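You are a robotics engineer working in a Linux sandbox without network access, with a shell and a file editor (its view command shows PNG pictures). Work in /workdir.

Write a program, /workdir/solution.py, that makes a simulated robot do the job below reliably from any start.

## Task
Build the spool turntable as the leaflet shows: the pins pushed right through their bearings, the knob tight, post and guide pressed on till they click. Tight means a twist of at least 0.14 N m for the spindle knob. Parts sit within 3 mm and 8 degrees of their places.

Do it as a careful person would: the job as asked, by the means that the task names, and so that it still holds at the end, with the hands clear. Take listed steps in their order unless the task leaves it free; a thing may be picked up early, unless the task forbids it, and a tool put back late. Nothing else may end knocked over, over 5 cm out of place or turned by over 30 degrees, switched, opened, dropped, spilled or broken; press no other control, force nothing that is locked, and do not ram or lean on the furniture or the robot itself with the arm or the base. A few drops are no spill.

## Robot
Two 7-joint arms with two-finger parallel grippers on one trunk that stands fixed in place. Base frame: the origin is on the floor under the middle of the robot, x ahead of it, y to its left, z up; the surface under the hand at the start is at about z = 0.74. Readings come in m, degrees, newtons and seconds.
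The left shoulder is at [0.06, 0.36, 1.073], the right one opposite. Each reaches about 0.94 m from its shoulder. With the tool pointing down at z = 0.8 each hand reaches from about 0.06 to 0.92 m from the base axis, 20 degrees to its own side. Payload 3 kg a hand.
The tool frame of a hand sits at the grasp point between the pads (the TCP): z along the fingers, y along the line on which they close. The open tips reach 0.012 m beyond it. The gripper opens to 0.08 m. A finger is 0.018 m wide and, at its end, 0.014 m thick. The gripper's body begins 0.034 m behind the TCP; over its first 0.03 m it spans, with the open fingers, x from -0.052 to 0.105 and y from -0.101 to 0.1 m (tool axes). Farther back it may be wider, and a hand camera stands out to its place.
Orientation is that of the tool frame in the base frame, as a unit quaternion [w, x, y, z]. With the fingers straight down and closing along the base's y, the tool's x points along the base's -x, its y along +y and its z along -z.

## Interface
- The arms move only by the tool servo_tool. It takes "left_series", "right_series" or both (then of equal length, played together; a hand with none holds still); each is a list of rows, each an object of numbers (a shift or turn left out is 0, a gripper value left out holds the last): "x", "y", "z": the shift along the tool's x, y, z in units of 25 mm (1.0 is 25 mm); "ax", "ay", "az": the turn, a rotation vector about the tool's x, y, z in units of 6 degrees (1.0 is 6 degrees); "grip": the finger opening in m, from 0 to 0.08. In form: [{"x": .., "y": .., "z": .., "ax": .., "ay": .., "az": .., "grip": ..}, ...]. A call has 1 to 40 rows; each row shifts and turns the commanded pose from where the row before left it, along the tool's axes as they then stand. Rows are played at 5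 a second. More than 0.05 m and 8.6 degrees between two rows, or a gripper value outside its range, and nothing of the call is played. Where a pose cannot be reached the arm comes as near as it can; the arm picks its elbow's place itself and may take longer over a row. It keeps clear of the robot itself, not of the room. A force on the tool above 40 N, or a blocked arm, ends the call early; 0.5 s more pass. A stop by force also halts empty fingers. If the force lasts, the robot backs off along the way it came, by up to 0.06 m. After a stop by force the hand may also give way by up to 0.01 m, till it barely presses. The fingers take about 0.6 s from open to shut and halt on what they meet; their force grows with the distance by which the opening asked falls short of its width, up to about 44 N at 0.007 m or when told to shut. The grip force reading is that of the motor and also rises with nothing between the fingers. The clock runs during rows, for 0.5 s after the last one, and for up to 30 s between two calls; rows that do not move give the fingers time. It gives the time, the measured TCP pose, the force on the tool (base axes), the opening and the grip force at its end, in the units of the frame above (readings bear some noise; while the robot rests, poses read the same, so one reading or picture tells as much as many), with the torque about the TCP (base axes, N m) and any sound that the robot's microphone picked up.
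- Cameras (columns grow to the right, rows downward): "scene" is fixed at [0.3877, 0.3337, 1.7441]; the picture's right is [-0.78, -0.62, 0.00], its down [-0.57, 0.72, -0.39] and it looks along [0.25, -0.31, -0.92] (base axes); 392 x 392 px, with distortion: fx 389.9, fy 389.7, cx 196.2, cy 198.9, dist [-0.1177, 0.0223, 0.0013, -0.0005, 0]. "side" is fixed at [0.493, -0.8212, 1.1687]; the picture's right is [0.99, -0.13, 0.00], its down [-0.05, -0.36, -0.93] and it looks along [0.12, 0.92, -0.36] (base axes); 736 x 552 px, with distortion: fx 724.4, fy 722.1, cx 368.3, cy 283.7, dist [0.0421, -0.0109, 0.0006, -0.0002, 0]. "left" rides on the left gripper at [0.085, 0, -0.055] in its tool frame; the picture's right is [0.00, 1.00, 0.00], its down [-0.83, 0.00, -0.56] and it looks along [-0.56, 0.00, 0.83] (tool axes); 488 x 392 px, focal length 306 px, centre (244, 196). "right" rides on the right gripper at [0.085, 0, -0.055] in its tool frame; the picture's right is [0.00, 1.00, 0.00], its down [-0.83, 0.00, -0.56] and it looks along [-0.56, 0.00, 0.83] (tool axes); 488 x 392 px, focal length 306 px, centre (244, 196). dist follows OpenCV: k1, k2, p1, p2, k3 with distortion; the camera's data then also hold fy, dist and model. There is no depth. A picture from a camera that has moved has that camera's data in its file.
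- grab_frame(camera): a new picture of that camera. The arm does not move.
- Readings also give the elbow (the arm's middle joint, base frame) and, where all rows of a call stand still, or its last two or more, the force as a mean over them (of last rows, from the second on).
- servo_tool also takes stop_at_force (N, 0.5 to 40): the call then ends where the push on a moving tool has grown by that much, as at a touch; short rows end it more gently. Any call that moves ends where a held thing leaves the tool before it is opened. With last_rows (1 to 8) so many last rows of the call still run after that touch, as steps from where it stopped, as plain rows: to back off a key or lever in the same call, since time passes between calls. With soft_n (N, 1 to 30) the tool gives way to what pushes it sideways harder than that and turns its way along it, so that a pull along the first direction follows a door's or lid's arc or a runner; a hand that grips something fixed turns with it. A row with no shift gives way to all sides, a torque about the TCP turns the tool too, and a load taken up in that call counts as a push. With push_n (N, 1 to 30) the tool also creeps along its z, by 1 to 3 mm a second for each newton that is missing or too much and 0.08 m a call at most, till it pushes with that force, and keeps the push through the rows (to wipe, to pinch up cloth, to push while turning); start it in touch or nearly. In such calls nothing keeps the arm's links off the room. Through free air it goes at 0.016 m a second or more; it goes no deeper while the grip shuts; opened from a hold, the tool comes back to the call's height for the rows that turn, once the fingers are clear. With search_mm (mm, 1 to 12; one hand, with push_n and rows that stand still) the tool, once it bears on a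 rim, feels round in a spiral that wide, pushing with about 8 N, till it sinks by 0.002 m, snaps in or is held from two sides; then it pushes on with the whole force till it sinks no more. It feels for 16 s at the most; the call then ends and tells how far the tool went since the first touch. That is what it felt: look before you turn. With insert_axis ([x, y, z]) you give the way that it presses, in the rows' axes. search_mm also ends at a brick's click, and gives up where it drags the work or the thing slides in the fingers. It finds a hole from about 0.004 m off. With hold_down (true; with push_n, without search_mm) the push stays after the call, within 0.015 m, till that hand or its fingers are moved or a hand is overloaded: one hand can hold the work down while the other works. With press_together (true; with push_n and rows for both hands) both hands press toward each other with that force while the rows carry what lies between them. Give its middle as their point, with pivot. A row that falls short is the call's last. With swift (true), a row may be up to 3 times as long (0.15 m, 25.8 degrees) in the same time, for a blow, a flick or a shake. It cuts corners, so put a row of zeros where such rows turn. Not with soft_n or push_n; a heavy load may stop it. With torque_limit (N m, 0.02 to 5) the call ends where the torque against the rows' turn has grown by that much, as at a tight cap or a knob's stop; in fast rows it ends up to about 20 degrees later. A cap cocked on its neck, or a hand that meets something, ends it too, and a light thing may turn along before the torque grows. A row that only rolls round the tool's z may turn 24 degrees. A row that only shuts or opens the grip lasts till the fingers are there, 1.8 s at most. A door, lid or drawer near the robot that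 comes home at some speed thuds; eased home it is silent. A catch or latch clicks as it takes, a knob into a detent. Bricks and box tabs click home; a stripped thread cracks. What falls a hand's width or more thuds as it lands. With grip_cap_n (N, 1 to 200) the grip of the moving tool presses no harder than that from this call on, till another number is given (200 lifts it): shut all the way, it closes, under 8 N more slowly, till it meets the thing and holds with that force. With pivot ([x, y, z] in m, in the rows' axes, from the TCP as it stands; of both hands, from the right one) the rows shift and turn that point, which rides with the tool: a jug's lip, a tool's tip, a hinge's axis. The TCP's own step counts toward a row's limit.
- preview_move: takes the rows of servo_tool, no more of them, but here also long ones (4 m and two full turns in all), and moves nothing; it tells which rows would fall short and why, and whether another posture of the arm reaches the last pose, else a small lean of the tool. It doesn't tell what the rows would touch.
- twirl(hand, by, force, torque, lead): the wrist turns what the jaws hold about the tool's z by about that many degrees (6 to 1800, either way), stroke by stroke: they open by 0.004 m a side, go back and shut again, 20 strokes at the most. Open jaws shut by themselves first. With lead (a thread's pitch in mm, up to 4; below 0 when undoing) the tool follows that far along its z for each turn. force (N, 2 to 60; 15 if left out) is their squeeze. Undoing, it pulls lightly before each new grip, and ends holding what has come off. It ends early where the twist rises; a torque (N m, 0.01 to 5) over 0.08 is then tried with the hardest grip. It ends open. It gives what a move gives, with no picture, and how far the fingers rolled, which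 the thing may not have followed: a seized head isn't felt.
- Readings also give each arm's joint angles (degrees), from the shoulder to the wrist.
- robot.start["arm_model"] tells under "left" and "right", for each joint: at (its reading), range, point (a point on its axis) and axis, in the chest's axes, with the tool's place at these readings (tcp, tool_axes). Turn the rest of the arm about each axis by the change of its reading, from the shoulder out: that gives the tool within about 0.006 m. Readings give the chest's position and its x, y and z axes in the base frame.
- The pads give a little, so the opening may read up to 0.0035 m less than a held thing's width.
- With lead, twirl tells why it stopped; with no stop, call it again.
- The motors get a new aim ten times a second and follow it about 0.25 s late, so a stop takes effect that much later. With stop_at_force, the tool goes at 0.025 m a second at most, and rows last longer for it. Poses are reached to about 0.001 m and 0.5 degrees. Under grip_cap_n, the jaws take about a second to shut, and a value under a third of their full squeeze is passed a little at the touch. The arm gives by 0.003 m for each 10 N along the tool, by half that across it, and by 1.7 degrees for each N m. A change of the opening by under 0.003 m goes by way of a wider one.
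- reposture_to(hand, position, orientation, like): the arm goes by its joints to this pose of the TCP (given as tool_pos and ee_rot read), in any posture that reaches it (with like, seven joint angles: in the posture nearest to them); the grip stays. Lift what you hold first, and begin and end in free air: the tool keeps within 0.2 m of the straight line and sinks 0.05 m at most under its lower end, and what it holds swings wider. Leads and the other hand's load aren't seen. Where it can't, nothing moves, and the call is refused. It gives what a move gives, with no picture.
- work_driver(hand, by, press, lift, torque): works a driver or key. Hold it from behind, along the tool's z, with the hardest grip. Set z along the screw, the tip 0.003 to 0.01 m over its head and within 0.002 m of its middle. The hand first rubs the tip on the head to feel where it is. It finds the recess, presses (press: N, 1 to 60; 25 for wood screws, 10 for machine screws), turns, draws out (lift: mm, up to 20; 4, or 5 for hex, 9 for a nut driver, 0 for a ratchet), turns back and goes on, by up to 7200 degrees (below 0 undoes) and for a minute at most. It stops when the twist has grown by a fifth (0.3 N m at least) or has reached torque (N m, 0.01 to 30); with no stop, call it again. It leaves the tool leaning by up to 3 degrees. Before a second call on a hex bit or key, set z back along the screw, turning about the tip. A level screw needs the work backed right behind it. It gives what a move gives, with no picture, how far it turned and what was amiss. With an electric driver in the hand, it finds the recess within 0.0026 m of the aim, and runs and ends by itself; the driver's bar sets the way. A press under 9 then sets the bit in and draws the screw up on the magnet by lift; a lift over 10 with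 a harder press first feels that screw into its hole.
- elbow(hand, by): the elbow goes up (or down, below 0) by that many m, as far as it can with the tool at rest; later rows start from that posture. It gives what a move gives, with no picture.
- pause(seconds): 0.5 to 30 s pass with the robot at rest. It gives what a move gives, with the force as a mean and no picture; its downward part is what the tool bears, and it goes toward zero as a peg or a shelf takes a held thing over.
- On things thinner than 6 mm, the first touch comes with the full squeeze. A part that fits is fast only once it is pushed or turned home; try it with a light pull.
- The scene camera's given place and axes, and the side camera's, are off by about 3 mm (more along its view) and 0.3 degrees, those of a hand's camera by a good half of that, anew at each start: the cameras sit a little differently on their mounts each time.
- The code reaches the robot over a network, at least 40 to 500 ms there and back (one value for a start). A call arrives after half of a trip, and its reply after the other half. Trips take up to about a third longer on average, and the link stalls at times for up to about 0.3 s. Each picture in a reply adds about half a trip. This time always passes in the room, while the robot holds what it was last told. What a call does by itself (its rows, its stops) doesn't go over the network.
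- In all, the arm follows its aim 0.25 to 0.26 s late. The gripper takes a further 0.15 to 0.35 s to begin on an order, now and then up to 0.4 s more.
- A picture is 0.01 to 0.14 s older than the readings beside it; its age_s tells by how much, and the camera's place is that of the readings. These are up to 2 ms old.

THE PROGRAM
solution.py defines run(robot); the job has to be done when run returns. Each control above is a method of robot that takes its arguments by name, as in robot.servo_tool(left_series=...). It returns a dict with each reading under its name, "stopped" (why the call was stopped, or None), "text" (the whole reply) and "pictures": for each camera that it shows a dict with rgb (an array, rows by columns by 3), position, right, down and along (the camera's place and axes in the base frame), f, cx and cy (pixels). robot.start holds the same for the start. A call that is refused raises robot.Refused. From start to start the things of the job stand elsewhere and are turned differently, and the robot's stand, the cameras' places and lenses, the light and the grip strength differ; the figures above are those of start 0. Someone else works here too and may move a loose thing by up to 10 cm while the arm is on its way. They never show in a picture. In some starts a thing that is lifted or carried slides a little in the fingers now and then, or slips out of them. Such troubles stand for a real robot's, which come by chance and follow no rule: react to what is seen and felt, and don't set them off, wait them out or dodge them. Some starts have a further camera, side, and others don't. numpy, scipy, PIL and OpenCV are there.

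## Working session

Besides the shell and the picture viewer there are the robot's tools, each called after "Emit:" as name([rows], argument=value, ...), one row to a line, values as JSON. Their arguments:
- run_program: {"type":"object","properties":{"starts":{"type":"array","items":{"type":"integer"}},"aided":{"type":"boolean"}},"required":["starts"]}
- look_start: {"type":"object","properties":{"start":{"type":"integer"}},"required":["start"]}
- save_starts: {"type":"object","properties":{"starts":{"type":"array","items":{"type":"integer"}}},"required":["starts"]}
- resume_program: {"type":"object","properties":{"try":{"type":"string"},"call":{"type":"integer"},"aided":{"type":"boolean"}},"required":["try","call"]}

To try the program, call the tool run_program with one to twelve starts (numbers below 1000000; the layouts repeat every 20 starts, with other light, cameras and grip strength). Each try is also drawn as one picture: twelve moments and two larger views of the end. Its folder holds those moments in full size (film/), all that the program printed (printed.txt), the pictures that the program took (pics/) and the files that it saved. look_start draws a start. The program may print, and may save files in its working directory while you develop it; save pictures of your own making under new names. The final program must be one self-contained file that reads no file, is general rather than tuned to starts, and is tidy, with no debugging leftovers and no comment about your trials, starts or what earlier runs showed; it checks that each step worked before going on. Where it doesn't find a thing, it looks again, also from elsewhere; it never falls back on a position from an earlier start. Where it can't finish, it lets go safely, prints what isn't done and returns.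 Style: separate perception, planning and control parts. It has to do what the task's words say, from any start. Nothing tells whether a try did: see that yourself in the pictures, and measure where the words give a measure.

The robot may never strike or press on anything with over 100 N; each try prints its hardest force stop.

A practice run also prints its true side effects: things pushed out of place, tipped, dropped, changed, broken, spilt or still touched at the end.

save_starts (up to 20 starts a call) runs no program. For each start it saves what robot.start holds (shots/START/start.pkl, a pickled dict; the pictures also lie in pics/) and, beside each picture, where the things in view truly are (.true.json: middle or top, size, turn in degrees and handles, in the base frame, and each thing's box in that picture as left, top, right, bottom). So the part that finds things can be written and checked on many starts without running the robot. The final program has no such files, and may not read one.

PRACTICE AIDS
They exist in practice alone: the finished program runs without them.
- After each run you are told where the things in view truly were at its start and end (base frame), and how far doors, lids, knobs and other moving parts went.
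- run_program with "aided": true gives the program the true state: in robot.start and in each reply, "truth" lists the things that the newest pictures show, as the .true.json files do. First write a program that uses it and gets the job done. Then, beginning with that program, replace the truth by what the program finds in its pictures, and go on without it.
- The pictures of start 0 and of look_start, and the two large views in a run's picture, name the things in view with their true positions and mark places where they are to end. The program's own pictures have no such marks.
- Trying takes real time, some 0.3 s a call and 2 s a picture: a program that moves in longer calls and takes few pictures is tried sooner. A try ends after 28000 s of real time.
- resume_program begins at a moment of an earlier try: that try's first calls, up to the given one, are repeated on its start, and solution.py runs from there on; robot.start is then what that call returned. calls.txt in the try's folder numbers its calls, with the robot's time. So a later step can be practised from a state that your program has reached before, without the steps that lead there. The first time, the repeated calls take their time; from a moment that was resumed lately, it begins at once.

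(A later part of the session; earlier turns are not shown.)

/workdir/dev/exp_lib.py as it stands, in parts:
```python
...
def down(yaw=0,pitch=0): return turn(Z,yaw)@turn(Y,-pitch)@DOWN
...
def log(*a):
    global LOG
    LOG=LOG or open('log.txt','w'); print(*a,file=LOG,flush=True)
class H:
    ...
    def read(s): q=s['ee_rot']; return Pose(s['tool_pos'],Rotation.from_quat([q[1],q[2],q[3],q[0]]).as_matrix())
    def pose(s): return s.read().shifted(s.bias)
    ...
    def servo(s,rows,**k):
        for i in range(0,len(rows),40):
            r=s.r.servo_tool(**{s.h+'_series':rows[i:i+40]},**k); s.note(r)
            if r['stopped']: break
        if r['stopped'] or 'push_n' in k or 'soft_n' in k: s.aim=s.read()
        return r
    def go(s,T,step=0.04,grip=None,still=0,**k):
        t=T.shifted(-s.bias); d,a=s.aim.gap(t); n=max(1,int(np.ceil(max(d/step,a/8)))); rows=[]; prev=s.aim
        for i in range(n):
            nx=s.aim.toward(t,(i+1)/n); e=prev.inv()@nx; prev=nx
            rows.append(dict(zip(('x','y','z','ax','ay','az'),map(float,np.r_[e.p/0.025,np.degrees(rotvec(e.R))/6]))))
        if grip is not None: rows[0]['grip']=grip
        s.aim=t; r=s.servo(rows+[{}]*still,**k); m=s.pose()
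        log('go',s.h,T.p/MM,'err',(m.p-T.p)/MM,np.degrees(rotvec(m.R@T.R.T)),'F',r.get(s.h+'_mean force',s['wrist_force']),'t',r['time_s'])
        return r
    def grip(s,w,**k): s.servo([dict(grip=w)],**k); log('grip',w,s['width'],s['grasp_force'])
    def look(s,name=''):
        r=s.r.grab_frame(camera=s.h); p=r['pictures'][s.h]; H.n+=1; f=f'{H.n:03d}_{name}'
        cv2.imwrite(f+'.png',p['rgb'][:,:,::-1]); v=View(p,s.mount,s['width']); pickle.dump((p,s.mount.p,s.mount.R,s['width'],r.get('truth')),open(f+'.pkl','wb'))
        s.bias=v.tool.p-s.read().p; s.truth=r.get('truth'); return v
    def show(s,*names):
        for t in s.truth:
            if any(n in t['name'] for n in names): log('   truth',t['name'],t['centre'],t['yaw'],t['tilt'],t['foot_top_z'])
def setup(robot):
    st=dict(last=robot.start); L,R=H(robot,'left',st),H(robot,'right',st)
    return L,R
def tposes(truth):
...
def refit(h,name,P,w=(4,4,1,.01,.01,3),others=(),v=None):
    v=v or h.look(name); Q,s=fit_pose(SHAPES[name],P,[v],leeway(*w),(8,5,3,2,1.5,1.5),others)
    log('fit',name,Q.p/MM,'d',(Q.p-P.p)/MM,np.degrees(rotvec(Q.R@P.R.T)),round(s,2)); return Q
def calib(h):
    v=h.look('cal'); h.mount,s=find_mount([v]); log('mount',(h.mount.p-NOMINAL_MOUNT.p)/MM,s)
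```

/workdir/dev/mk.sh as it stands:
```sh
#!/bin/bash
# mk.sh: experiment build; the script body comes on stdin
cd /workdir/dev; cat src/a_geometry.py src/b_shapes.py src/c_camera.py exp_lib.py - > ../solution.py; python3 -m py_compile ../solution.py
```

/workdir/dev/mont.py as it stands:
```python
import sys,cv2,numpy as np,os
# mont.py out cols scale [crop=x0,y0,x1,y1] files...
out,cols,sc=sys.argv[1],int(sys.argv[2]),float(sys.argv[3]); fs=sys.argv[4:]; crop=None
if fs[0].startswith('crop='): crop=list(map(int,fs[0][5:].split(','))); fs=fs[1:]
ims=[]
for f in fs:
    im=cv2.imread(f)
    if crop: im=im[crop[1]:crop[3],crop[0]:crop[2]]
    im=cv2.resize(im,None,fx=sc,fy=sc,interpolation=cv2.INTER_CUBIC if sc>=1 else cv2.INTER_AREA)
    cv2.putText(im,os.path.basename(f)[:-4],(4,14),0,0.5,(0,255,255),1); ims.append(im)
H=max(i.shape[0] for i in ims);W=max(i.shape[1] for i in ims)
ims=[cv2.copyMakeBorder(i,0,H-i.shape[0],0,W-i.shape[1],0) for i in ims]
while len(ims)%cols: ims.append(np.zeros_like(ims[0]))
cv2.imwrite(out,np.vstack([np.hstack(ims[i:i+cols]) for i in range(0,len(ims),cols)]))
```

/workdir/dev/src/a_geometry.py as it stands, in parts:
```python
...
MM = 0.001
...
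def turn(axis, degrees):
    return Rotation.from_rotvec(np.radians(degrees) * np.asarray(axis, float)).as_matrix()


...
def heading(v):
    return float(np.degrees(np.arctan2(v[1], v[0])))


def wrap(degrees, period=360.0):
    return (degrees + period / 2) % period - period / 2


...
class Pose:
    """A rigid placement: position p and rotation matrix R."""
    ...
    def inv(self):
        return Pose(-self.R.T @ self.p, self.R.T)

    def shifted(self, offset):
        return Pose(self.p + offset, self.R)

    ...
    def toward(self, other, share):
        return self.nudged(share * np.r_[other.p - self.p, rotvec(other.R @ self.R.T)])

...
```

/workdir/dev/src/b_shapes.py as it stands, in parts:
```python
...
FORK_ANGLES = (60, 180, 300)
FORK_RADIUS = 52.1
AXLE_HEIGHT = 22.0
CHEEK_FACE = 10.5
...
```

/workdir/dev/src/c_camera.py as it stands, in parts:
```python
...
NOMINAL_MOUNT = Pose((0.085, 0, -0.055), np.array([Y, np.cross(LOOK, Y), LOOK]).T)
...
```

View /workdir/start0/pics/000_side.png

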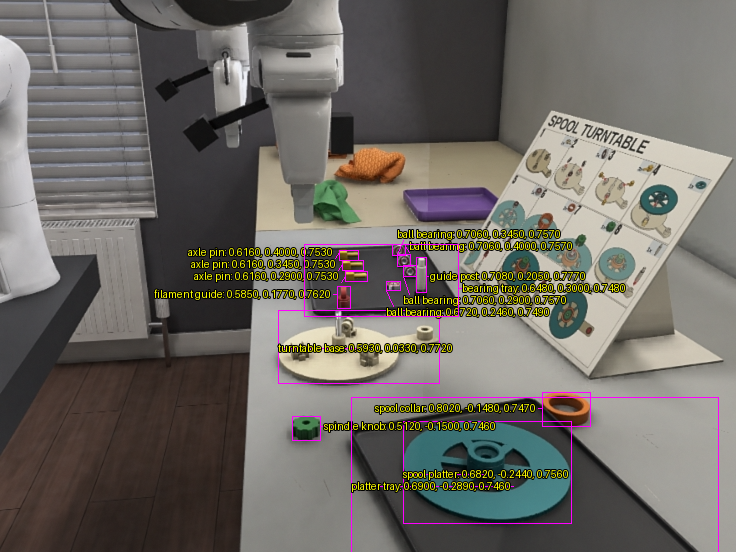

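```bash
cd /workdir; cat > dev/reach.py <<'E'
import pickle,json,glob,numpy as np
exec(open('dev/src/a_geometry.py').read()); exec(open('dev/src/b_shapes.py').read()); exec(open('dev/src/c_camera.py').read()); exec(open('dev/exp_lib.py').read())
for n in range(20):
    tr={}
    for f in glob.glob(f'shots/{n}/pics/*.true.json'):
        j=json.load(open(f)); j=j if isinstance(j,list) else j.get('things',j)
        for t in j: tr[(t['name'],tuple(t.get('centre',[0])))]=t
    T=tposes(tr.values()); B=T['base'][0] if 'base' in T else None
    s=pickle.load(open(f'shots/{n}/start.pkl','rb'))
    sl=np.array([.06,.36]); sr=np.array([.06,-.36])
    d=lambda P,s:round(float(np.linalg.norm(P.p[:2]-s)),2)
    print(n,'base',B and (B.p[:2].round(2).tolist(),round(heading(B.x)),d(B,sl),d(B,sr)),{k:(d(T[k][0],sl),d(T[k][0],sr)) for k in ('platter','collar','knob','guide','pin','post') if k in T},s['chest position'])
print(json.dumps(s['arm_model']['left']))
E
python3 dev/reach.py
```

```text
0 base ([0.56, 0.03], 12, 0.6, 0.64) {'platter': (0.87, 0.63), 'collar': (0.9, 0.77), 'knob': (0.68, 0.5), 'guide': (0.56, 0.75), 'pin': (0.55, 0.94), 'post': (0.67, 0.86)} [-0.0001, 0.0001, 1.073]
1 base ([0.57, -0.01], -89, 0.63, 0.62) {'platter': (0.76, 0.43), 'collar': (0.9, 0.44), 'knob': (0.83, 0.35), 'guide': (0.37, 0.56), 'pin': (0.4, 0.81), 'post': (0.54, 0.72)} [-0.0, 0.0, 1.073]
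2 base ([0.6, 0.15], -92, 0.58, 0.75) {'platter': (0.73, 0.61), 'collar': (0.93, 0.53), 'knob': (0.58, 0.5), 'guide': (0.47, 0.69), 'pin': (0.52, 1.0), 'post': (0.58, 0.88)} [-0.0001, 0.0001, 1.0731]
3 base ([0.51, -0.0], 30, 0.58, 0.57) {'platter': (0.74, 0.46), 'collar': (0.88, 0.45), 'knob': (0.71, 0.31), 'guide': (0.41, 0.65), 'pin': (0.38, 0.86), 'post': (0.49, 0.73)} [-0.0001, -0.0001, 1.073]
4 base ([0.51, 0.2], -4, 0.47, 0.72) {'platter': (0.67, 0.63), 'collar': (0.9, 0.73), 'knob': (0.75, 0.52), 'guide': (0.52, 0.88), 'pin': (0.53, 1.04), 'post': (0.59, 0.93)} [-0.0001, 0.0002, 1.0729]
5 base ([0.64, 0.01], 168, 0.67, 0.69) {'platter': (0.8, 0.57), 'collar': (1.02, 0.63), 'knob': (0.85, 0.51), 'guide': (0.47, 0.56), 'pin': (0.5, 0.91), 'post': (0.62, 0.82)} [0.0001, -0.0, 1.073]
6 base ([0.39, -0.04], 93, 0.51, 0.46) {'platter': (0.71, 0.41), 'collar': (0.87, 0.33), 'knob': (0.84, 0.43), 'guide': (0.41, 0.65), 'pin': (0.34, 0.83), 'post': (0.47, 0.72)} [0.0, 0.0, 1.073]
7 base ([0.6, 0.01], -93, 0.65, 0.66) {'platter': (0.84, 0.55), 'collar': (0.98, 0.57), 'knob': (0.88, 0.35), 'guide': (0.55, 0.5), 'pin': (0.45, 0.84), 'post': (0.59, 0.75)} [-0.0001, 0.0001, 1.073]
8 base ([0.46, 0.08], 92, 0.49, 0.59) {'platter': (0.7, 0.54), 'collar': (0.82, 0.52), 'knob': (0.89, 0.48), 'guide': (0.38, 0.74), 'pin': (0.47, 0.96), 'post': (0.56, 0.85)} [-0.0002, -0.0, 1.0729]
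9 base ([0.58, 0.09], -90, 0.58, 0.69) {'platter': (0.72, 0.52), 'collar': (0.82, 0.47), 'knob': (0.9, 0.44), 'guide': (0.47, 0.71), 'pin': (0.47, 0.94), 'post': (0.56, 0.83)} [-0.0001, 0.0001, 1.073]
10 base ([0.7, 0.02], -91, 0.72, 0.74) {'platter': (0.83, 0.58), 'collar': (1.04, 0.75), 'knob': (0.64, 0.53), 'guide': (0.59, 0.63), 'pin': (0.54, 0.92), 'post': (0.67, 0.86)} [-0.0001, 0.0001, 1.073]
11 base ([0.51, 0.18], -139, 0.49, 0.7) {'platter': (0.66, 0.56), 'collar': (0.83, 0.44), 'knob': (0.7, 0.43), 'guide': (0.4, 0.82), 'pin': (0.49, 1.01), 'post': (0.55, 0.9)} [0.0001, 0.0, 1.073]
12 base ([0.65, -0.0], -177, 0.69, 0.69) {'platter': (0.85, 0.62), 'collar': (1.01, 0.54), 'knob': (0.87, 0.44), 'guide': (0.53, 0.75), 'pin': (0.53, 0.9), 'post': (0.67, 0.85)} [-0.0001, -0.0001, 1.0731]
13 base ([0.63, 0.18], -161, 0.6, 0.79) {'platter': (0.74, 0.62), 'collar': (0.91, 0.6), 'knob': (0.8, 0.4), 'guide': (0.39, 0.73), 'pin': (0.53, 1.04), 'post': (0.6, 0.93)} [0.0, -0.0, 1.073]
14 base ([0.65, 0.05], 180, 0.67, 0.72) {'platter': (0.73, 0.49), 'collar': (0.9, 0.53), 'knob': (1.0, 0.57), 'guide': (0.45, 0.67), 'pin': (0.43, 0.88), 'post': (0.54, 0.76)} [0.0, -0.0, 1.073]
15 base ([0.52, 0.1], -94, 0.53, 0.65) {'platter': (0.71, 0.49), 'collar': (0.94, 0.48), 'knob': (0.62, 0.34), 'guide': (0.35, 0.73), 'pin': (0.4, 0.91), 'post': (0.48, 0.78)} [0.0001, -0.0002, 1.0729]
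16 base ([0.53, -0.02], 83, 0.6, 0.58) {'platter': (0.81, 0.57), 'collar': (0.7, 0.41), 'knob': (0.94, 0.44), 'guide': (0.49, 0.76), 'pin': (0.5, 0.91), 'post': (0.62, 0.82)} [0.0, 0.0003, 1.0731]
17 base ([0.59, 0.11], -88, 0.59, 0.71) {'platter': (0.71, 0.51), 'collar': (0.88, 0.39), 'knob': (0.96, 0.59), 'guide': (0.42, 0.62), 'pin': (0.46, 0.93), 'post': (0.56, 0.84)} [-0.0001, 0.0, 1.0731]
18 base ([0.6, -0.04], 90, 0.67, 0.63) {'platter': (0.74, 0.48), 'collar': (1.05, 0.62), 'knob': (0.74, 0.35), 'guide': (0.43, 0.66), 'pin': (0.43, 0.87), 'post': (0.55, 0.77)} [0.0001, -0.0, 1.0728]
19 base ([0.56, 0.14], -76, 0.55, 0.71) {'platter': (0.67, 0.52), 'collar': (0.91, 0.67), 'knob': (0.85, 0.4), 'guide': (0.36, 0.76), 'pin': (0.42, 0.95), 'post': (0.51, 0.83)} [-0.0, -0.0, 1.0731]
{"at": [0.81, -26.51, -1.73, 145.48, -0.88, 61.03, -0.31], "range": [[-164.0, 164.0], [-99.0, 99.0], [-164.0, 164.0], [6.0, 174.0], [-164.0, 164.0], [-33.0, 179.0], [-209.0, 119.0]], "point": [[0.06, 0.36, 0.0], [0.06, 0.36, 0.0], [-0.081, 0.362, 0.2828], [-0.0072, 0.3634, 0.3196], [0.3687, 0.3667, 0.2057], [0.3687, 0.3667, 0.2057], [0.4567, 0.3672, 0.0987]], "axis": [[0.0, 0.0, -1.0], [0.0142, 0.9999, 0.0], [0.4463, -0.0063, -0.8948], [-0.0128, 0.9998, -0.0135], [-0.8748, -0.0047, 0.4844], [-0.0054, 1.0, 0.0], [0.0, 0.0, 1.0]], "slides": [false, false, false, false, false, false, false], "tcp": [0.4566, 0.3672, -0.0013], "tool_axes": [[-1.0, 0.0001, 0.0], [0.0001, 1.0, 0.0], [0.0, 0.0, -1.0]]}
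```

```bash
cd /workdir/dev; cat >> exp_lib.py <<'E'
def fine(h,T,**k):
    h.go(T,**k)
    for i in range(3):
        e=T.p-h.pose().p; s=np.where(np.abs(e)>0.55*MM,np.round(e/MM)*MM,0)
        if not s.any(): break
        l=h.aim.R.T@s/0.025; h.servo([dict(x=float(l[0]),y=float(l[1]),z=float(l[2]))]); log('   fine',(h.pose().p-T.p)/MM)
    h.aim=Pose(h.read().p,h.aim.R)
def swingto(h,p,y0,y1,**k):
    n=int(abs(y1-y0)//150)+1; a=h.pose().p
    for i in range(n): h.go(Pose(a+(np.array(p)-a)*(i+1)/n,down(y0+(y1-y0)*(i+1)/n)),**k)
def up(z): return np.array([0,0,z*MM])
def rel(h,d,step=0.001,**k): return h.go(h.aim.shifted(h.bias+np.array(d)*MM),step,**k)
def state(h,tag=''): r=h.st['last']; log('   st',tag,h.pose().p/MM,'yaw',round(heading(-h.pose().x),1),'F',r.get(h.h+'_mean force',h['wrist_force']),'T',h['torque'],'w',h['width'],'t',r['time_s'])
E
./mk.sh <<'E'
def run(robot):
    L,R=setup(robot); T=tposes(robot.start['truth']); B=T['base'][0]
    R.go(Pose([0.42,-0.40,1.0],down()))
    L.go(Pose(B.p+[-0.04,0,0.14],down())); calib(L); B=tposes(L.truth)['base'][0]; B=refit(L,'base',B,(4,4,4,.01,.01,3))
    for i,a in enumerate(FORK_ANGLES):
        P=T['bearing'][i]; yaw=wrap(heading(P.z)+90,180)
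        L.go(Pose(P.p+up(100),down(yaw)),grip=0.03)
        L.go(Pose(P.p+up(45),down(yaw))); P=refit(L,'bearing',P,(4,4,.1,.01,.01,.5))
        G=Pose(P.p+up(11),down(yaw)); L.go(G,0.01); L.grip(0,grip_cap_n=20); G=L.pose()
        L.go(G.shifted(up(100)),0.02)
        F=B@Pose(R=turn(Z,a))@Pose([FORK_RADIUS*MM,0,AXLE_HEIGHT*MM]); yaw=wrap(heading(F.y)+30,180)-30
        L.go(Pose(F.p+up(100),down(yaw))); L.go(Pose(F.p+up(36),down(yaw)),0.02)
        B=refit(L,'base',B); F=B@Pose(R=turn(Z,a))@Pose([FORK_RADIUS*MM,0,AXLE_HEIGHT*MM])
        fine(L,Pose(F.p+up(33),down(yaw)))
        rel(L,[0,0,-12],stop_at_force=3)
        L.grip(0.016); L.go(Pose(F.p+up(100),down(yaw)),0.02)
    y0=0
    for i,a in enumerate(FORK_ANGLES):
        P=T['pin'][i]; yaw=heading(P.z)
        swingto(L,P.p+up(100),y0,yaw,grip=0.034)
        L.go(Pose(P.p+up(45),down(yaw))); P=refit(L,'pin',P,(4,4,.1,.01,.01,2)); yaw=heading(P.z)
        G=Pose(P.p+up(6.5)-0.003*P.z,down(yaw)); L.go(G,0.01); L.grip(0,grip_cap_n=200); G=L.pose(); held=G.inv()@P; held.p[1]=0
        L.go(G.shifted(up(100)),0.02)
        def at(r,z=0):
            F=B@Pose(R=turn(Z,a)); Rr=down(heading(-F.x)); return Pose(F([(FORK_RADIUS+CHEEK_FACE+7+r)*MM,0,(AXLE_HEIGHT+z)*MM])-Rr@held.p,Rr)
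        y0=wrap(heading(B.x)+a+180+75)-75
        swingto(L,at(26,90).p,0,y0); L.go(at(26,25)); B=refit(L,'base',B); fine(L,at(24),step=0.01)
        L.go(at(0),0.001,still=5); L.go(at(-2),0.001,still=5)
        L.grip(0.03); L.go(at(0,90),0.02); B=refit(L,'base',B); L.show('pin','base')
    swingto(L,[0.42,0.42,1.0],y0,0)
    R.go(Pose(B.p+[-0.02,0,0.10],down())); calib(R); B=refit(R,'base',B,(4,4,4,.01,.01,3))
    P=T['platter'][0]; R.go(Pose(P.p+up(100),down())); R.go(Pose(P.p+up(60),down())); P=refit(R,'platter',P,(4,4,.1,.01,.01,10))
    fine(R,Pose(P.p+up(20),down()),step=0.01,grip=0.055); R.grip(0); held=R.pose().inv()@P
    rel(R,[0,0,100],0.02); R.go(Pose(B.p+up(120),down())); R.go(Pose(B.p+up(92),down()),0.01)
    v=R.look('plat'); P=refit(R,'platter',v.tool@held,(2,2,2,2,2,2),v=v); held=v.tool.inv()@P; log('held',held.p/MM); R.show('platter','base')
    fine(R,Pose(B.p+up(70)-down()@held.p,down()))
    rel(R,[0,0,-39],stop_at_force=4); state(R); R.look('platin'); R.show('platter','base')
    R.grip(0.05); rel(R,[0,0,50],0.01); R.look('platdone'); R.show('platter','base','pin','bearing')
    R.go(Pose([0.42,-0.40,1.0],down()))
    P=T['flat'][0]; L.go(Pose(P.p+up(100),down()),grip=0.04); L.go(Pose(P.p+up(55),down())); P=refit(L,'bearing',P,(4,4,.1,.01,.01,.01)); L.show('post','guide')
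E
```

```text
(no output)
```

Emit:
run_program(starts=[3], aided=true)

```text
start 3: the program ran to its end; ended at 197 s after 129 calls; force stops 0; side effects: none; picture: runs/006_start3/film.png
truly, at the start (base frame, m): turntable base middle [0.535, 0.011, 0.772], turned 30.0 degrees; ball bearing middle [0.539, 0.399, 0.757], turned -6.0 degrees; axle pin middle [0.449, 0.407, 0.753], turned 174.0 degrees; ball bearing middle [0.533, 0.344, 0.757], turned -6.0 degrees; axle pin middle [0.444, 0.353, 0.753], turned 174.0 degrees; ball bearing middle [0.528, 0.289, 0.757], turned -6.0 degrees; axle pin middle [0.438, 0.298, 0.753], turned 174.0 degrees; spool platter middle [0.498, -0.235, 0.756], turned -90.0 degrees; ball bearing middle [0.478, 0.254, 0.749], turned -96.0 degrees; spool collar middle [0.508, -0.394, 0.753], turned 178.0 degrees; spindle knob middle [0.363, -0.287, 0.746], turned 21.0 degrees; guide post middle [0.521, 0.204, 0.777], turned -96.0 degrees; filament guide middle [0.426, 0.179, 0.762], turned 160.0 degrees; platter tray middle [0.498, -0.28, 0.746], turned -90.0 degrees; bearing tray middle [0.471, 0.305, 0.748], turned -96.0 degrees; turntable leaflet middle [0.835, 0.098, 0.873], turned -85.0 degrees
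truly, at the end (base frame, m): turntable base middle [0.541, 0.023, 0.772], turned 29.0 degrees; ball bearing middle [0.517, 0.06, 0.761], turned -2.0 degrees; axle pin middle [0.517, 0.068, 0.762], turned -2.0 degrees; ball bearing middle [0.47, -0.016, 0.761], turned -61.0 degrees; axle pin middle [0.451, -0.026, 0.759], turned 54.0 degrees; ball bearing middle [0.559, -0.018, 0.761], turned 59.0 degrees; axle pin middle [0.557, -0.041, 0.755], turned 21.0 degrees; spool platter middle [0.51, 0.0, 0.81], turned -90.0 degrees; ball bearing middle [0.478, 0.254, 0.749], turned -96.0 degrees; spool collar middle [0.508, -0.394, 0.753], turned 178.0 degrees; spindle knob middle [0.363, -0.287, 0.746], turned 21.0 degrees; guide post middle [0.521, 0.204, 0.777], turned -95.0 degrees; filament guide middle [0.426, 0.179, 0.762], turned 160.0 degrees; bearing tray middle [0.471, 0.305, 0.748], turned -96.0 degrees; platter tray middle [0.498, -0.28, 0.746], turned -90.0 degrees; printed pulley middle [0.398, -0.68, 0.753], turned -90.0 degrees
```

```bash
cd /workdir; grep -n "" runs/006_start3/log.txt | sed -n '44,130p' | cut -c1-150 | grep -v "fit pin"; ls runs/006_start3/*.png
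```

```text
44:go left [554.3 -30.4 798.4] err [ 0.4  2.1 -0.6] [0.1 0.1 0. ] F [0.8, -0.2, 0.3] t 62.4
45:fit base [509.6  -4.3 740.3] d [ 0.2 -0.2 -0.1] [ 0.  -0.  -0.1] 0.63
46:go left [554.5 -30.7 795.3] err [0.6 1.1 0.5] [0.1 0.1 0. ] F [-0.1, -0.8, -0.1] t 63.6
47:   fine [-0.2  0.5  0.4]
48:go left [554.3 -30.2 783.7] err [-0.5 -1.3  0.3] [0.1 0.1 0. ] F [0.6, -0.4, 0.5] t 67.7
49:grip 0.016 0.016 0.1
50:go left [554.5 -30.7 862.3] err [-0.5 -0.9  0.7] [0.1 0.1 0. ] F [-0.3, 0.6, -0.2] t 70.3
51:go left [438.6 408.1 853. ] err [-3.  -1.5  0. ] [-0.2 -0.1  0. ] F [0.9, -0.8, 0.0] t 73.4
52:go left [438.6 408.1 798. ] err [-2.4  0.2  1.5] [0.  0.  0.2] F [-1.0, -0.7, -0.6] t 74.5
54:go left [436.9 408.7 759.5] err [-1.2  0.9  0.7] [0.  0.1 0.1] F [1.0, 0.5, 0.2] t 76.2
55:grip 0 0.0132 27.6
56:go left [435.6 409.6 860.2] err [-1.4 -1.2  0.7] [0.  0.1 0.1] F [-0.5, -0.6, -0.5] t 79.2
57:go left [510.4  95.7 859.5] err [-0.5 -0.2 -0.3] [-0.  -0.2 -0. ] F [0.6, -0.5, 0.8] t 82.2
58:go left [510.4  95.7 794.5] err [-0.5 -1.5 -0.1] [ 0.2 -0.2  0.1] F [0.0, -0.2, 0.6] t 83.2
59:fit base [509.6  -3.8 740.3] d [0.1 0.5 0. ] [-0.  -0.   0.2] 0.44
60:go left [510.2  94.2 769.6] err [-1.1 -0.6 -0.5] [ 0.2 -0.1 -0.1] F [-0.5, -0.6, -0.4] t 84.8
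61:   fine [-0.1 -0.3 -0.2]
62:go left [510.   70.2 769.6] err [ 0.   0.1 -0.2] [ 0.2 -0.1 -0.1] F [0.15, 0.14, -0.07] t 92.0
63:go left [510.   68.2 769.6] err [-0.2  0.1 -0.3] [ 0.2 -0.1 -0. ] F [0.11, 0.69, 0.09] t 94.1
64:grip 0.03 0.0305 0.0
65:go left [510.   70.2 859.6] err [-0.8 -1.  -0. ] [ 0.2 -0.1 -0. ] F [0.4, -0.7, 0.0] t 96.9
66:fit base [510.2  -6.3 740.3] d [ 0.5 -2.5  0. ] [-0.   0.   0.1] 0.66
67:   truth turntable base [0.535, 0.009, 0.772] 29.0 0 [0.74, 0.805]
68:   truth axle pin [0.509, 0.053, 0.762] -2.0 90 [0.754, 0.769]
69:   truth axle pin [0.444, 0.353, 0.753] 174.0 90 [0.746, 0.76]
70:   truth axle pin [0.438, 0.298, 0.753] 174.0 90 [0.746, 0.76]
71:   truth spindle knob [0.363, -0.287, 0.746] 21.0 0 [0.74, 0.753]
72:go left [433.6 354.1 853. ] err [-1.  -1.2  0.1] [-0.  -0.1  0.2] F [0.2, -0.6, -0.5] t 100.3
73:go left [433.6 354.1 798. ] err [-1.4 -1.7  0.6] [-0.  -0.1  0.2] F [0.4, 0.1, 0.6] t 101.3
75:go left [431.5 353.9 759.5] err [-0.8 -1.2  0.8] [0.  0.  0.2] F [-0.2, -0.2, 0.0] t 103.0
76:grip 0 0.0131 28.1
77:go left [430.7 353.1 860. ] err [-0.1 -1.1  0.7] [0.  0.1 0.1] F [0.0, 0.7, -0.4] t 106.2
78:go left [424.  -55.6 859.4] err [-1.5 -1.1 -1.4] [ 0.3 -0.1 -0.1] F [0.2, -0.2, 0.4] t 109.1
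79:go left [424.  -55.6 794.4] err [-0.8 -0.9 -0.4] [ 0.1 -0.1  0. ] F [-0.4, -0.4, -0.1] t 110.1
80:fit base [510.5  -5.3 740. ] d [ 0.3  1.1 -0.4] [ 0.  -0.  -0.2] 0.39
81:go left [425.8 -53.2 769. ] err [ 0.9 -1.3 -1.2] [ 0.3 -0.1  0.3] F [-0.2, -0.5, -0.2] t 111.7
82:   fine [-0.5 -0.1  0.5]
83:go left [446.7 -41.4 769. ] err [ 0.2  1.7 -0.3] [ 0.3 -0.1  0.3] F [-0.61, -0.15, -2.0] t 119.2
84:go left [448.5 -40.4 769. ] err [ 0.6  0.9 -0.3] [ 0.3 -0.1  0.3] F [-0.28, -0.19, -1.41] t 121.2
85:grip 0.03 0.0307 0.0
86:go left [446.7 -41.4 859. ] err [2.3 1.2 1. ] [ 0.1 -0.1  0.3] F [-0.4, 0.0, 0.8] t 124.0
87:fit base [510.8  -4.6 740.2] d [0.3 0.7 0.2] [ 0.  -0.  -0.1] 0.38
88:   truth turntable base [0.549, 0.017, 0.772] 29.0 0 [0.74, 0.805]
89:   truth axle pin [0.523, 0.061, 0.762] -1.0 90 [0.754, 0.769]
90:   truth axle pin [0.459, -0.033, 0.76] 46.0 99 [0.75, 0.77]
91:   truth axle pin [0.438, 0.298, 0.753] 174.0 90 [0.746, 0.76]
92:   truth spindle knob [0.363, -0.287, 0.746] 21.0 0 [0.74, 0.753]
93:go left [427.6 299.1 853. ] err [1.1 0.9 1.8] [ 0.2 -0.1  0.3] F [-1.3, -0.2, 1.4] t 127.6
94:go left [427.6 299.1 798. ] err [1.3 1.3 2.6] [ 0.2 -0.   0.3] F [-1.0, -0.5, 1.0] t 128.6
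96:go left [426.1 299.1 759.5] err [ 0.3 -0.3  0.9] [ 0.2 -0.  -0. ] F [0.1, 0.4, 0.8] t 130.3
97:grip 0 0.013 27.5
98:go left [426.5 298.8 860.3] err [-0.3  1.2  0.8] [0.  0.1 0. ] F [0.6, -0.3, -0.8] t 133.3
99:go left [510.8 122.7 860.3] err [2.1 1.2 1.3] [ 0.2 -0.   0.3] F [-0.2, -0.2, 0.0] t 137.3
100:go left [595.4 -54.5 859.5] err [0.6 0.3 0.6] [ 0.2 -0.1  0.3] F [0.7, -0.4, -0.3] t 140.7
101:go left [595.4 -54.5 794.5] err [0.8 0.7 0.3] [ 0.2 -0.2 -0. ] F [0.2, 0.5, 0.2] t 141.8
102:fit base [511.2  -1.7 740.7] d [0.4 2.9 0.5] [ 0.   0.  -2.1] 0.19
103:go left [592.2 -53.6 770. ] err [ 1.5  0.9 -0.7] [0.3 0.  0.1] F [0.3, -2.1, -0.5] t 143.3
104:   fine [-0.4  1.3  0.7]
105:   fine [-1.5  0.7 -0.7]
106:   fine [-0.3 -0.7  1.4]
107:go left [572.  -40.7 770. ] err [-0.5 -0.9 -2.2] [ 0.2 -0.1  0.1] F [0.74, -1.33, 0.1] t 152.4
108:go left [570.3 -39.6 770. ] err [-0.3 -0.5 -1.4] [ 0.2 -0.1  0.1] F [0.89, -1.35, 0.37] t 154.4
109:grip 0.03 0.0303 0.1
110:go left [572.  -40.7 860. ] err [-1.7  0.6 -1.5] [ 0.2 -0.1  0.1] F [0.2, 0.4, 0.1] t 157.1
111:fit base [511.   -2.6 740.9] d [-0.2 -0.9  0.3] [-0.  0. -1.] 0.24
112:   truth turntable base [0.541, 0.023, 0.772] 29.0 0 [0.74, 0.805]
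113:   truth axle pin [0.517, 0.068, 0.762] -2.0 90 [0.754, 0.769]
114:   truth axle pin [0.451, -0.026, 0.76] 52.0 101 [0.749, 0.77]
115:   truth axle pin [0.557, -0.041, 0.755] 27.0 90 [0.748, 0.762]
116:   truth spindle knob [0.363, -0.287, 0.746] 21.0 0 [0.74, 0.753]
117:go left [495.2 190.  929.6] err [-1.  -1.9 -3.1] [-0.  -0.3  0.2] F [0.6, -0.5, -0.5] t 160.9
118:go left [ 420.  420. 1000.] err [-2.7 -0.5 -2.1] [ 0.  -0.3  0. ] F [0.1, -0.4, 0.0] t 164.3
119:go right [491.   -2.6 840.9] err [-0.8 -2.   0.1] [-0.2  0.1  0. ] F [-0.6, -0.3, 0.0] t 167.2
120:mount [ 0.5  1.4 -0.7] 0.9761904761904762
121:fit base [512.6  -1.9 739.7] d [ 1.6  0.8 -1.3] [ 0.  -0.  -0.5] 0.26
122:go right [ 498. -235.  846.] err [ 0.8  1.4 -0. ] [0.2 0.  0.1] F [0.3, 0.1, 0.4] t 169.8
123:go right [ 498. -235.  806.] err [0.4 1.2 1.1] [0.  0.  0.1] F [-0.1, 0.2, -0.6] t 170.8
124:fit platter [ 497.9 -234.4  746.1] d [-0.1  0.6  0.1] [-0.  -0.   0.6] 0.72
125:go right [ 497.9 -234.4  766.1] err [ 0.2  0.8 -1.1] [0.  0.1 0.1] F [0.0, 0.8, -0.3] t 172.5
126:   fine [ 0.6 -0.3  0.6]
127:   fine [-0.7  0.2 -0.4]
128:   fine [-0.8  0.1 -0.4]
129:grip 0 0.0355 28.3
130:go right [ 497.1 -234.3  865.7] err [ 0.  -0.9  0.3] [0.  0.1 0.1] F [0.1, 0.4, -1.3] t 178.4
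runs/006_start3/001_cal.png
runs/006_start3/002_base.png
runs/006_start3/003_bearing.png
runs/006_start3/004_base.png
runs/006_start3/005_bearing.png
runs/006_start3/006_base.png
runs/006_start3/007_bearing.png
runs/006_start3/008_base.png
runs/006_start3/009_pin.png
runs/006_start3/010_base.png
runs/006_start3/011_base.png
runs/006_start3/012_pin.png
runs/006_start3/013_base.png
runs/006_start3/014_base.png
runs/006_start3/015_pin.png
runs/006_start3/016_base.png
runs/006_start3/017_base.png
runs/006_start3/018_cal.png
runs/006_start3/019_base.png
runs/006_start3/020_platter.png
runs/006_start3/021_plat.png
runs/006_start3/022_platin.png
runs/006_start3/023_platdone.png
runs/006_start3/024_bearing.png
runs/006_start3/film.png
```

```bash
cd /workdir/dev; ./mk.sh <<'E'
def run(robot):
    L,R=setup(robot); out=[]
    R.go(Pose([0.42,-0.40,1.0],down()))
    L.go(Pose([0.55,0.05,0.90],down())); L.servo([{}]*5); p0=L.read().p; c=np.zeros(3)
    def step(d,extra=0):
        nonlocal c
        d=np.array(d,float); l=L.aim.R.T@d/25; r=L.servo([dict(x=float(l[0]),y=float(l[1]),z=float(l[2]))]+[{}]*extra); c=c+d
        out.append(np.r_[c,(L.read().p-p0)/MM,L['joint angles'],L['ee_rot']])
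    for ax in range(3):
        for s in [1]*10+[-1]*20+[1]*10: step(0.25*s*np.eye(3)[ax])
    rng=np.random.default_rng(0)
    for i in range(40):
        step(rng.uniform(-3,3,3)-c); step([0,0,0])
    np.save('steps.npy',np.array(out))
E
```

```text
(no output)
```

Emit:
run_program(starts=[3], aided=true)

```text
start 3: the program ran to its end; ended at 174 s after 203 calls; force stops 0; side effects: none; picture: runs/007_start3/film.png
truly, at the start (base frame, m): turntable base middle [0.535, 0.011, 0.772], turned 30.0 degrees; ball bearing middle [0.539, 0.399, 0.757], turned -6.0 degrees; axle pin middle [0.449, 0.407, 0.753], turned 174.0 degrees; ball bearing middle [0.533, 0.344, 0.757], turned -6.0 degrees; axle pin middle [0.444, 0.353, 0.753], turned 174.0 degrees; ball bearing middle [0.528, 0.289, 0.757], turned -6.0 degrees; axle pin middle [0.438, 0.298, 0.753], turned 174.0 degrees; spool platter middle [0.498, -0.235, 0.756], turned -90.0 degrees; ball bearing middle [0.478, 0.254, 0.749], turned -96.0 degrees; spool collar middle [0.508, -0.394, 0.753], turned 178.0 degrees; spindle knob middle [0.363, -0.287, 0.746], turned 21.0 degrees; guide post middle [0.521, 0.204, 0.777], turned -96.0 degrees; filament guide middle [0.426, 0.179, 0.762], turned 160.0 degrees; platter tray middle [0.498, -0.28, 0.746], turned -90.0 degrees; bearing tray middle [0.471, 0.305, 0.748], turned -96.0 degrees; turntable leaflet middle [0.835, 0.098, 0.873], turned -85.0 degrees
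truly, at the end (base frame, m): turntable base middle [0.535, 0.011, 0.772], turned 30.0 degrees; ball bearing middle [0.539, 0.399, 0.757], turned -6.0 degrees; axle pin middle [0.449, 0.407, 0.753], turned 174.0 degrees; ball bearing middle [0.533, 0.344, 0.757], turned -6.0 degrees; axle pin middle [0.444, 0.353, 0.753], turned 174.0 degrees; ball bearing middle [0.528, 0.289, 0.757], turned -6.0 degrees; axle pin middle [0.438, 0.298, 0.753], turned 174.0 degrees; spool platter middle [0.498, -0.235, 0.756], turned -90.0 degrees; ball bearing middle [0.478, 0.254, 0.749], turned -96.0 degrees; spool collar middle [0.508, -0.394, 0.753], turned 178.0 degrees; spindle knob middle [0.363, -0.287, 0.746], turned 21.0 degrees; guide post middle [0.521, 0.204, 0.777], turned -96.0 degrees; filament guide middle [0.426, 0.179, 0.762], turned 160.0 degrees; turntable leaflet middle [0.835, 0.098, 0.873], turned -85.0 degrees; platter tray middle [0.498, -0.28, 0.746], turned -90.0 degrees; bearing tray middle [0.471, 0.305, 0.748], turned -96.0 degrees
```

```bash
cd /workdir; cat > dev/plot.py <<'E'
import cv2,numpy as np
def plot(series,f,W=1100,H=180):
    ims=[]
    for ys in series:
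        im=np.full((H,W,3),255,np.uint8); lo=min(np.min(y) for y in ys); hi=max(np.max(y) for y in ys)+1e-9
        for y,c in zip(ys,[(0,0,0),(0,0,255),(255,0,0),(0,150,0)]):
            p=np.c_[np.linspace(40,W-5,len(y)),H-8-(np.array(y)-lo)/(hi-lo)*(H-16)].astype(np.int32); cv2.polylines(im,[p],False,c,1)
        cv2.putText(im,f'{hi:.2f}',(0,12),0,0.4,(0,0,0)); cv2.putText(im,f'{lo:.2f}',(0,H-4),0,0.4,(0,0,0)); ims.append(im)
    cv2.imwrite(f,np.vstack(ims))
E
python3 - <<'E'
import sys; sys.path.insert(0,'dev')
from plot import *
np.set_printoptions(suppress=True,precision=2,linewidth=200)
o=np.load('runs/007_start3/steps.npy')
plot([[o[:120,i],o[:120,3+i]] for i in range(3)],'v/a.png')
e=o[120:,3:6]-o[120:,:3]
print(e[::2].std(0),e[1::2].std(0),(e[::2]-e[1::2]).std(0),e.min(0),e.max(0))
print(o[120:150:2,:6])
E
```

```text
[0.42 0.52 0.45] [0.39 0.49 0.45] [0.15 0.13 0.21] [-1.11 -1.28 -1.28] [0.7 1.  1.1]
[[ 0.82 -1.38 -2.75  0.5  -1.7  -3.  ]
 [-2.9   1.88  2.48 -3.    1.2   2.7 ]
 [ 0.64  1.38  0.26  0.3   2.1  -0.1 ]
 [ 2.61  1.9  -2.98  1.5   1.   -3.  ]
 [ 2.14 -2.8   1.38  2.3  -3.3   0.2 ]
 [-1.95  2.18  0.25 -1.7   1.    0.1 ]
 [-1.2  -0.46 -2.83 -0.9  -0.7  -3.2 ]
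 [-2.25  1.02  0.88 -1.7   0.7   0.1 ]
 [ 0.69 -0.7   2.98  0.4  -1.    2.3 ]
 [ 2.89  1.11  0.9   2.3   0.3   0.5 ]
 [ 1.13 -0.67 -2.19  1.5  -1.7  -2.7 ]
 [ 1.33  0.15 -1.14  0.9  -0.7  -1.1 ]
 [-0.08  2.34  2.6   0.5   1.8   2.7 ]
 [-0.85  0.43 -1.07 -1.   -0.5  -0.8 ]
 [ 0.57 -0.97 -0.65  0.7  -1.7  -1.  ]]
```

View /workdir/v/a.png

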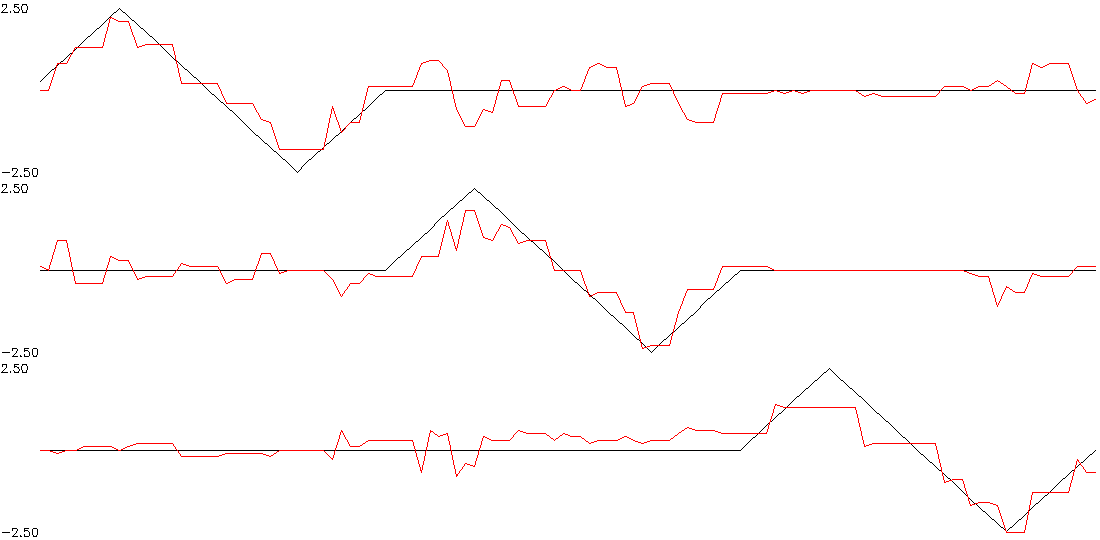

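```bash
cd /workdir; sed -n '40,56p' runs/006_start3/calls.txt | cut -c1-110; python3 dev/mont.py v/a.png 2 1.2 runs/006_start3/{008_base,010_base,021_plat,022_platin}.png; tail -22 runs/006_start3/log.txt | cut -c1-170
```

```text
40 58.4 s servo_tool
41 60.8 s servo_tool
42 62.4 s servo_tool
43 62.6 s grab_frame
44 63.6 s servo_tool
45 64.5 s servo_tool
46 67.7 s servo_tool
47 68.9 s servo_tool
48 70.3 s servo_tool
49 73.4 s servo_tool
50 74.5 s servo_tool
51 74.6 s grab_frame
52 76.2 s servo_tool
53 77.4 s servo_tool
54 79.2 s servo_tool
55 82.2 s servo_tool
56 83.2 s servo_tool
   truth spool platter [0.512, -0.002, 0.815] -90.0 0 [0.805, 0.825]
   truth platter tray [0.498, -0.28, 0.746] -90.0 0 [0.74, 0.753]
grip 0.05 0.0505 0.1
go right [511.5  -1.7 875. ] err [ 0.   0.3 -1.7] [0. 0. 0.] F [-0.2, -0.8, -0.7] t 190.6
   truth turntable base [0.541, 0.023, 0.772] 29.0 0 [0.74, 0.805]
   truth ball bearing [0.517, 0.06, 0.761] -2.0 90 [0.747, 0.776]
   truth axle pin [0.517, 0.068, 0.762] -2.0 90 [0.754, 0.769]
   truth ball bearing [0.47, -0.016, 0.761] -61.0 90 [0.749, 0.773]
   truth axle pin [0.451, -0.026, 0.759] 54.0 101 [0.749, 0.77]
   truth ball bearing [0.559, -0.018, 0.761] 59.0 90 [0.749, 0.773]
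   truth axle pin [0.557, -0.041, 0.755] 21.0 90 [0.748, 0.762]
   truth spool platter [0.51, 0.0, 0.81] -90.0 34 [0.743, 0.877]
   truth ball bearing [0.478, 0.254, 0.749] -96.0 0 [0.746, 0.753]
   truth spindle knob [0.363, -0.287, 0.746] 21.0 0 [0.74, 0.753]
   truth bearing tray [0.471, 0.305, 0.748] -96.0 0 [0.74, 0.756]
   truth platter tray [0.498, -0.28, 0.746] -90.0 0 [0.74, 0.753]
go right [ 420. -400. 1000.] err [0.7 1.8 0.5] [ 0.2 -0.1  0.1] F [0.4, -0.1, 0.1] t 193.6
go left [478. 254. 849.] err [-1.7 -1.3 -2.6] [ 0.2 -0.2 -0.2] F [-0.3, 0.6, -0.6] t 195.4
go left [478. 254. 804.] err [-2.4 -0.9 -1.9] [ 0.1 -0.2 -0.3] F [0.4, -0.6, -0.3] t 196.4
fit bearing [479.5 254.1 749. ] d [ 1.5  0.1 -0. ] [-0.  0.  0.] 0.76
   truth guide post [0.521, 0.204, 0.777] -95.0 0 [0.746, 0.809]
   truth filament guide [0.426, 0.179, 0.762] 160.0 0 [0.746, 0.778]
```

View /workdir/v/a.png

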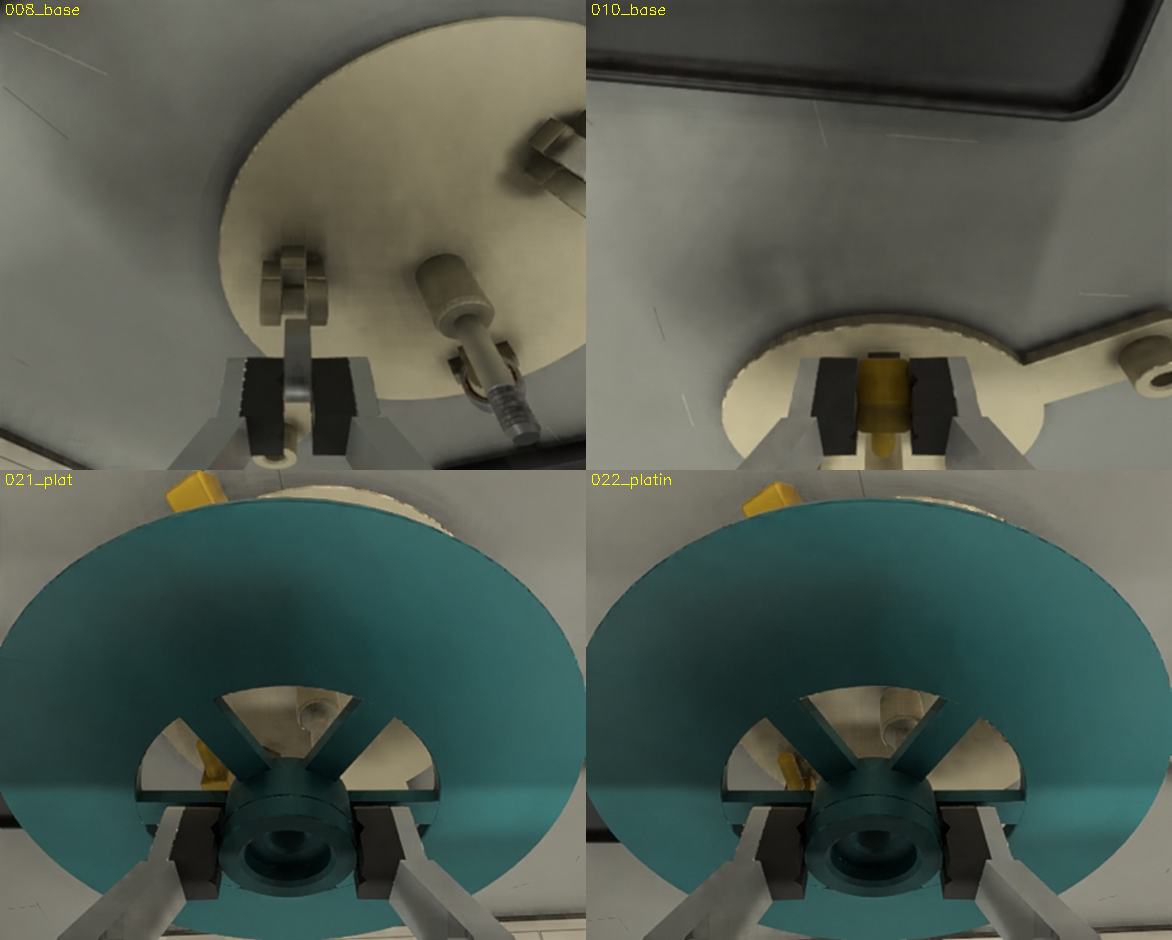

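```bash
cd /workdir/dev; python3 - <<'E'
s=open('exp_lib.py').read()
s=s.replace("""r=s.servo(rows+[{}]*still,**k); m=s.pose()
""","""r=s.servo(rows+[{}]*still,**k); m=s.pose()
        if free and not k and not r['stopped']:
            g=min(1,0.3+d/0.15); s.aim=Pose(s.aim.p+g*(s.read().p-s.aim.p),s.aim.toward(s.read(),0.3).R)
        if quiet: return r
""").replace("grip=None,still=0,**k","grip=None,still=0,free=True,quiet=True,**k")
s=s[:s.index('def fine')]+s[s.index('def swingto'):]
s=s.replace("def rel(h,d,step=0.001,**k): return h.go(h.aim.shifted(h.bias+np.array(d)*MM),step,**k)","def rel(h,d,step=0.001,**k): return h.go(h.aim.shifted(h.bias+np.array(d)*MM),step,free=False,**k)")
s=s.replace("def swingto(h,p,y0,y1,**k):","def swingto(h,p,y0,y1,pitch=0,**k):").replace("down(y0+(y1-y0)*(i+1)/n))","down(y0+(y1-y0)*(i+1)/n,pitch))")
s+='''
def tbase(h,v=None,others=()):
    v=v or h.look('base'); B=tposes(h.truth)['base'][0]; return refit(h,'base',B,(4,4,2,.01,.01,3),v=v,others=others)
'''
open('exp_lib.py','w').write(s)
E
python3 - <<'E'
exec(open('src/a_geometry.py').read()); exec(open('src/b_shapes.py').read()); exec(open('src/c_camera.py').read()); exec(open('exp_lib.py').read())
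print(down(0,15)@NOMINAL_MOUNT.p*1000)
E
./mk.sh <<'E'
def run(robot):
    L,R=setup(robot)
    L.go(Pose([0.50,0.15,1.0],down()),grip=0.08); calib(L); T=tposes(L.truth); B=T['base'][0]
    y0=0
    for i,(a,inside) in enumerate([(60,0),(180,1),(300,1)]):
        P=T['pin'][i]; pit=-15*inside; yaw=heading(P.z)-180*inside
        swingto(L,P.p+up(100),y0,yaw,pit,grip=0.034)
        L.go(Pose(P.p+up(45),down(yaw,pit))); P=refit(L,'pin',P,(4,4,.1,.01,.01,2)); yaw=heading(P.z)-180*inside
        G=Pose(P.p+up(6.5)-0.003*P.z,down(yaw,pit)); L.go(G.shifted(up(15))); L.go(G,0.01); L.grip(0,grip_cap_n=200); v=L.look('gripped'); G=L.pose(); held=G.inv()@P; held.p[1]=0; log('held',held.p/MM)
        L.go(G.shifted(up(100)),0.02)
        def at(r,z=0,t=0):
            F=B@Pose(R=turn(Z,a)); Rr=down(heading(-F.x)+180*inside,pit); return Pose(F([(FORK_RADIUS+CHEEK_FACE+7+r)*MM,t*MM,(AXLE_HEIGHT+z)*MM])-Rr@held.p,Rr)
        y0=wrap(heading(B.x)+a+180+180*inside+75)-75
        lookat=lambda:at(10 if inside else -70,60)
        swingto(L,lookat().p+up(30),yaw,y0,pit); L.go(lookat()); v=L.look('over'); B=tbase(L,v); refit(L,'pin',v.tool@held,(1,1,1,1,1,1),v=v)
        for z,t,push in ((-0.5,0,0),(-0.5,0,3),(-1,1,0),(0,-1,5)):
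            log('--- trial',a,z,t,push)
            L.go(at(26,60)); L.go(at(26,10)); L.go(at(25,z,t)); v=L.look('pre'); refit(L,'base',B,v=v); L.go(at(23,z,t)); L.go(at(22,z,t),quiet=False)
            u=(B@Pose(R=turn(Z,a))).x
            rel(L,-5.5*u,still=4,quiet=False)
            if push: rel(L,-17*u,push_n=push,still=3,quiet=False); L.go(at(0,0,t))
            else: rel(L,[0,0,-0.7]); rel(L,-8*u,still=4,quiet=False); rel(L,-9*u,still=4,quiet=False)
            v=L.look('in'); L.show('base'); refit(L,'base',B,v=v)
            if push==5: break
            rel(L,[0,0,0.3]); rel(L,3*u,still=4,quiet=False); rel(L,24*u,0.002,still=4,quiet=False); L.look('out'); L.show('base','pin')
            T2=tposes(L.truth); d=min(np.linalg.norm((p.p-T2['base'][0].p)[:2]) for p in T2['pin'] if np.linalg.norm(p.p-L.pose().p)<0.02)
            if d<0.09: log('base came along',d); break
            L.go(at(27,60)); L.go(lookat()); B=tbase(L)
        L.grip(0.03); rel(L,[0,0,60],0.02); L.go(lookat()); B=tbase(L); L.show('pin','base'); rel(L,[0,0,40],0.02)
    swingto(L,[0.42,0.42,1.0],y0,0)
E
```

```text
[-96.3   0.   31.1]
```

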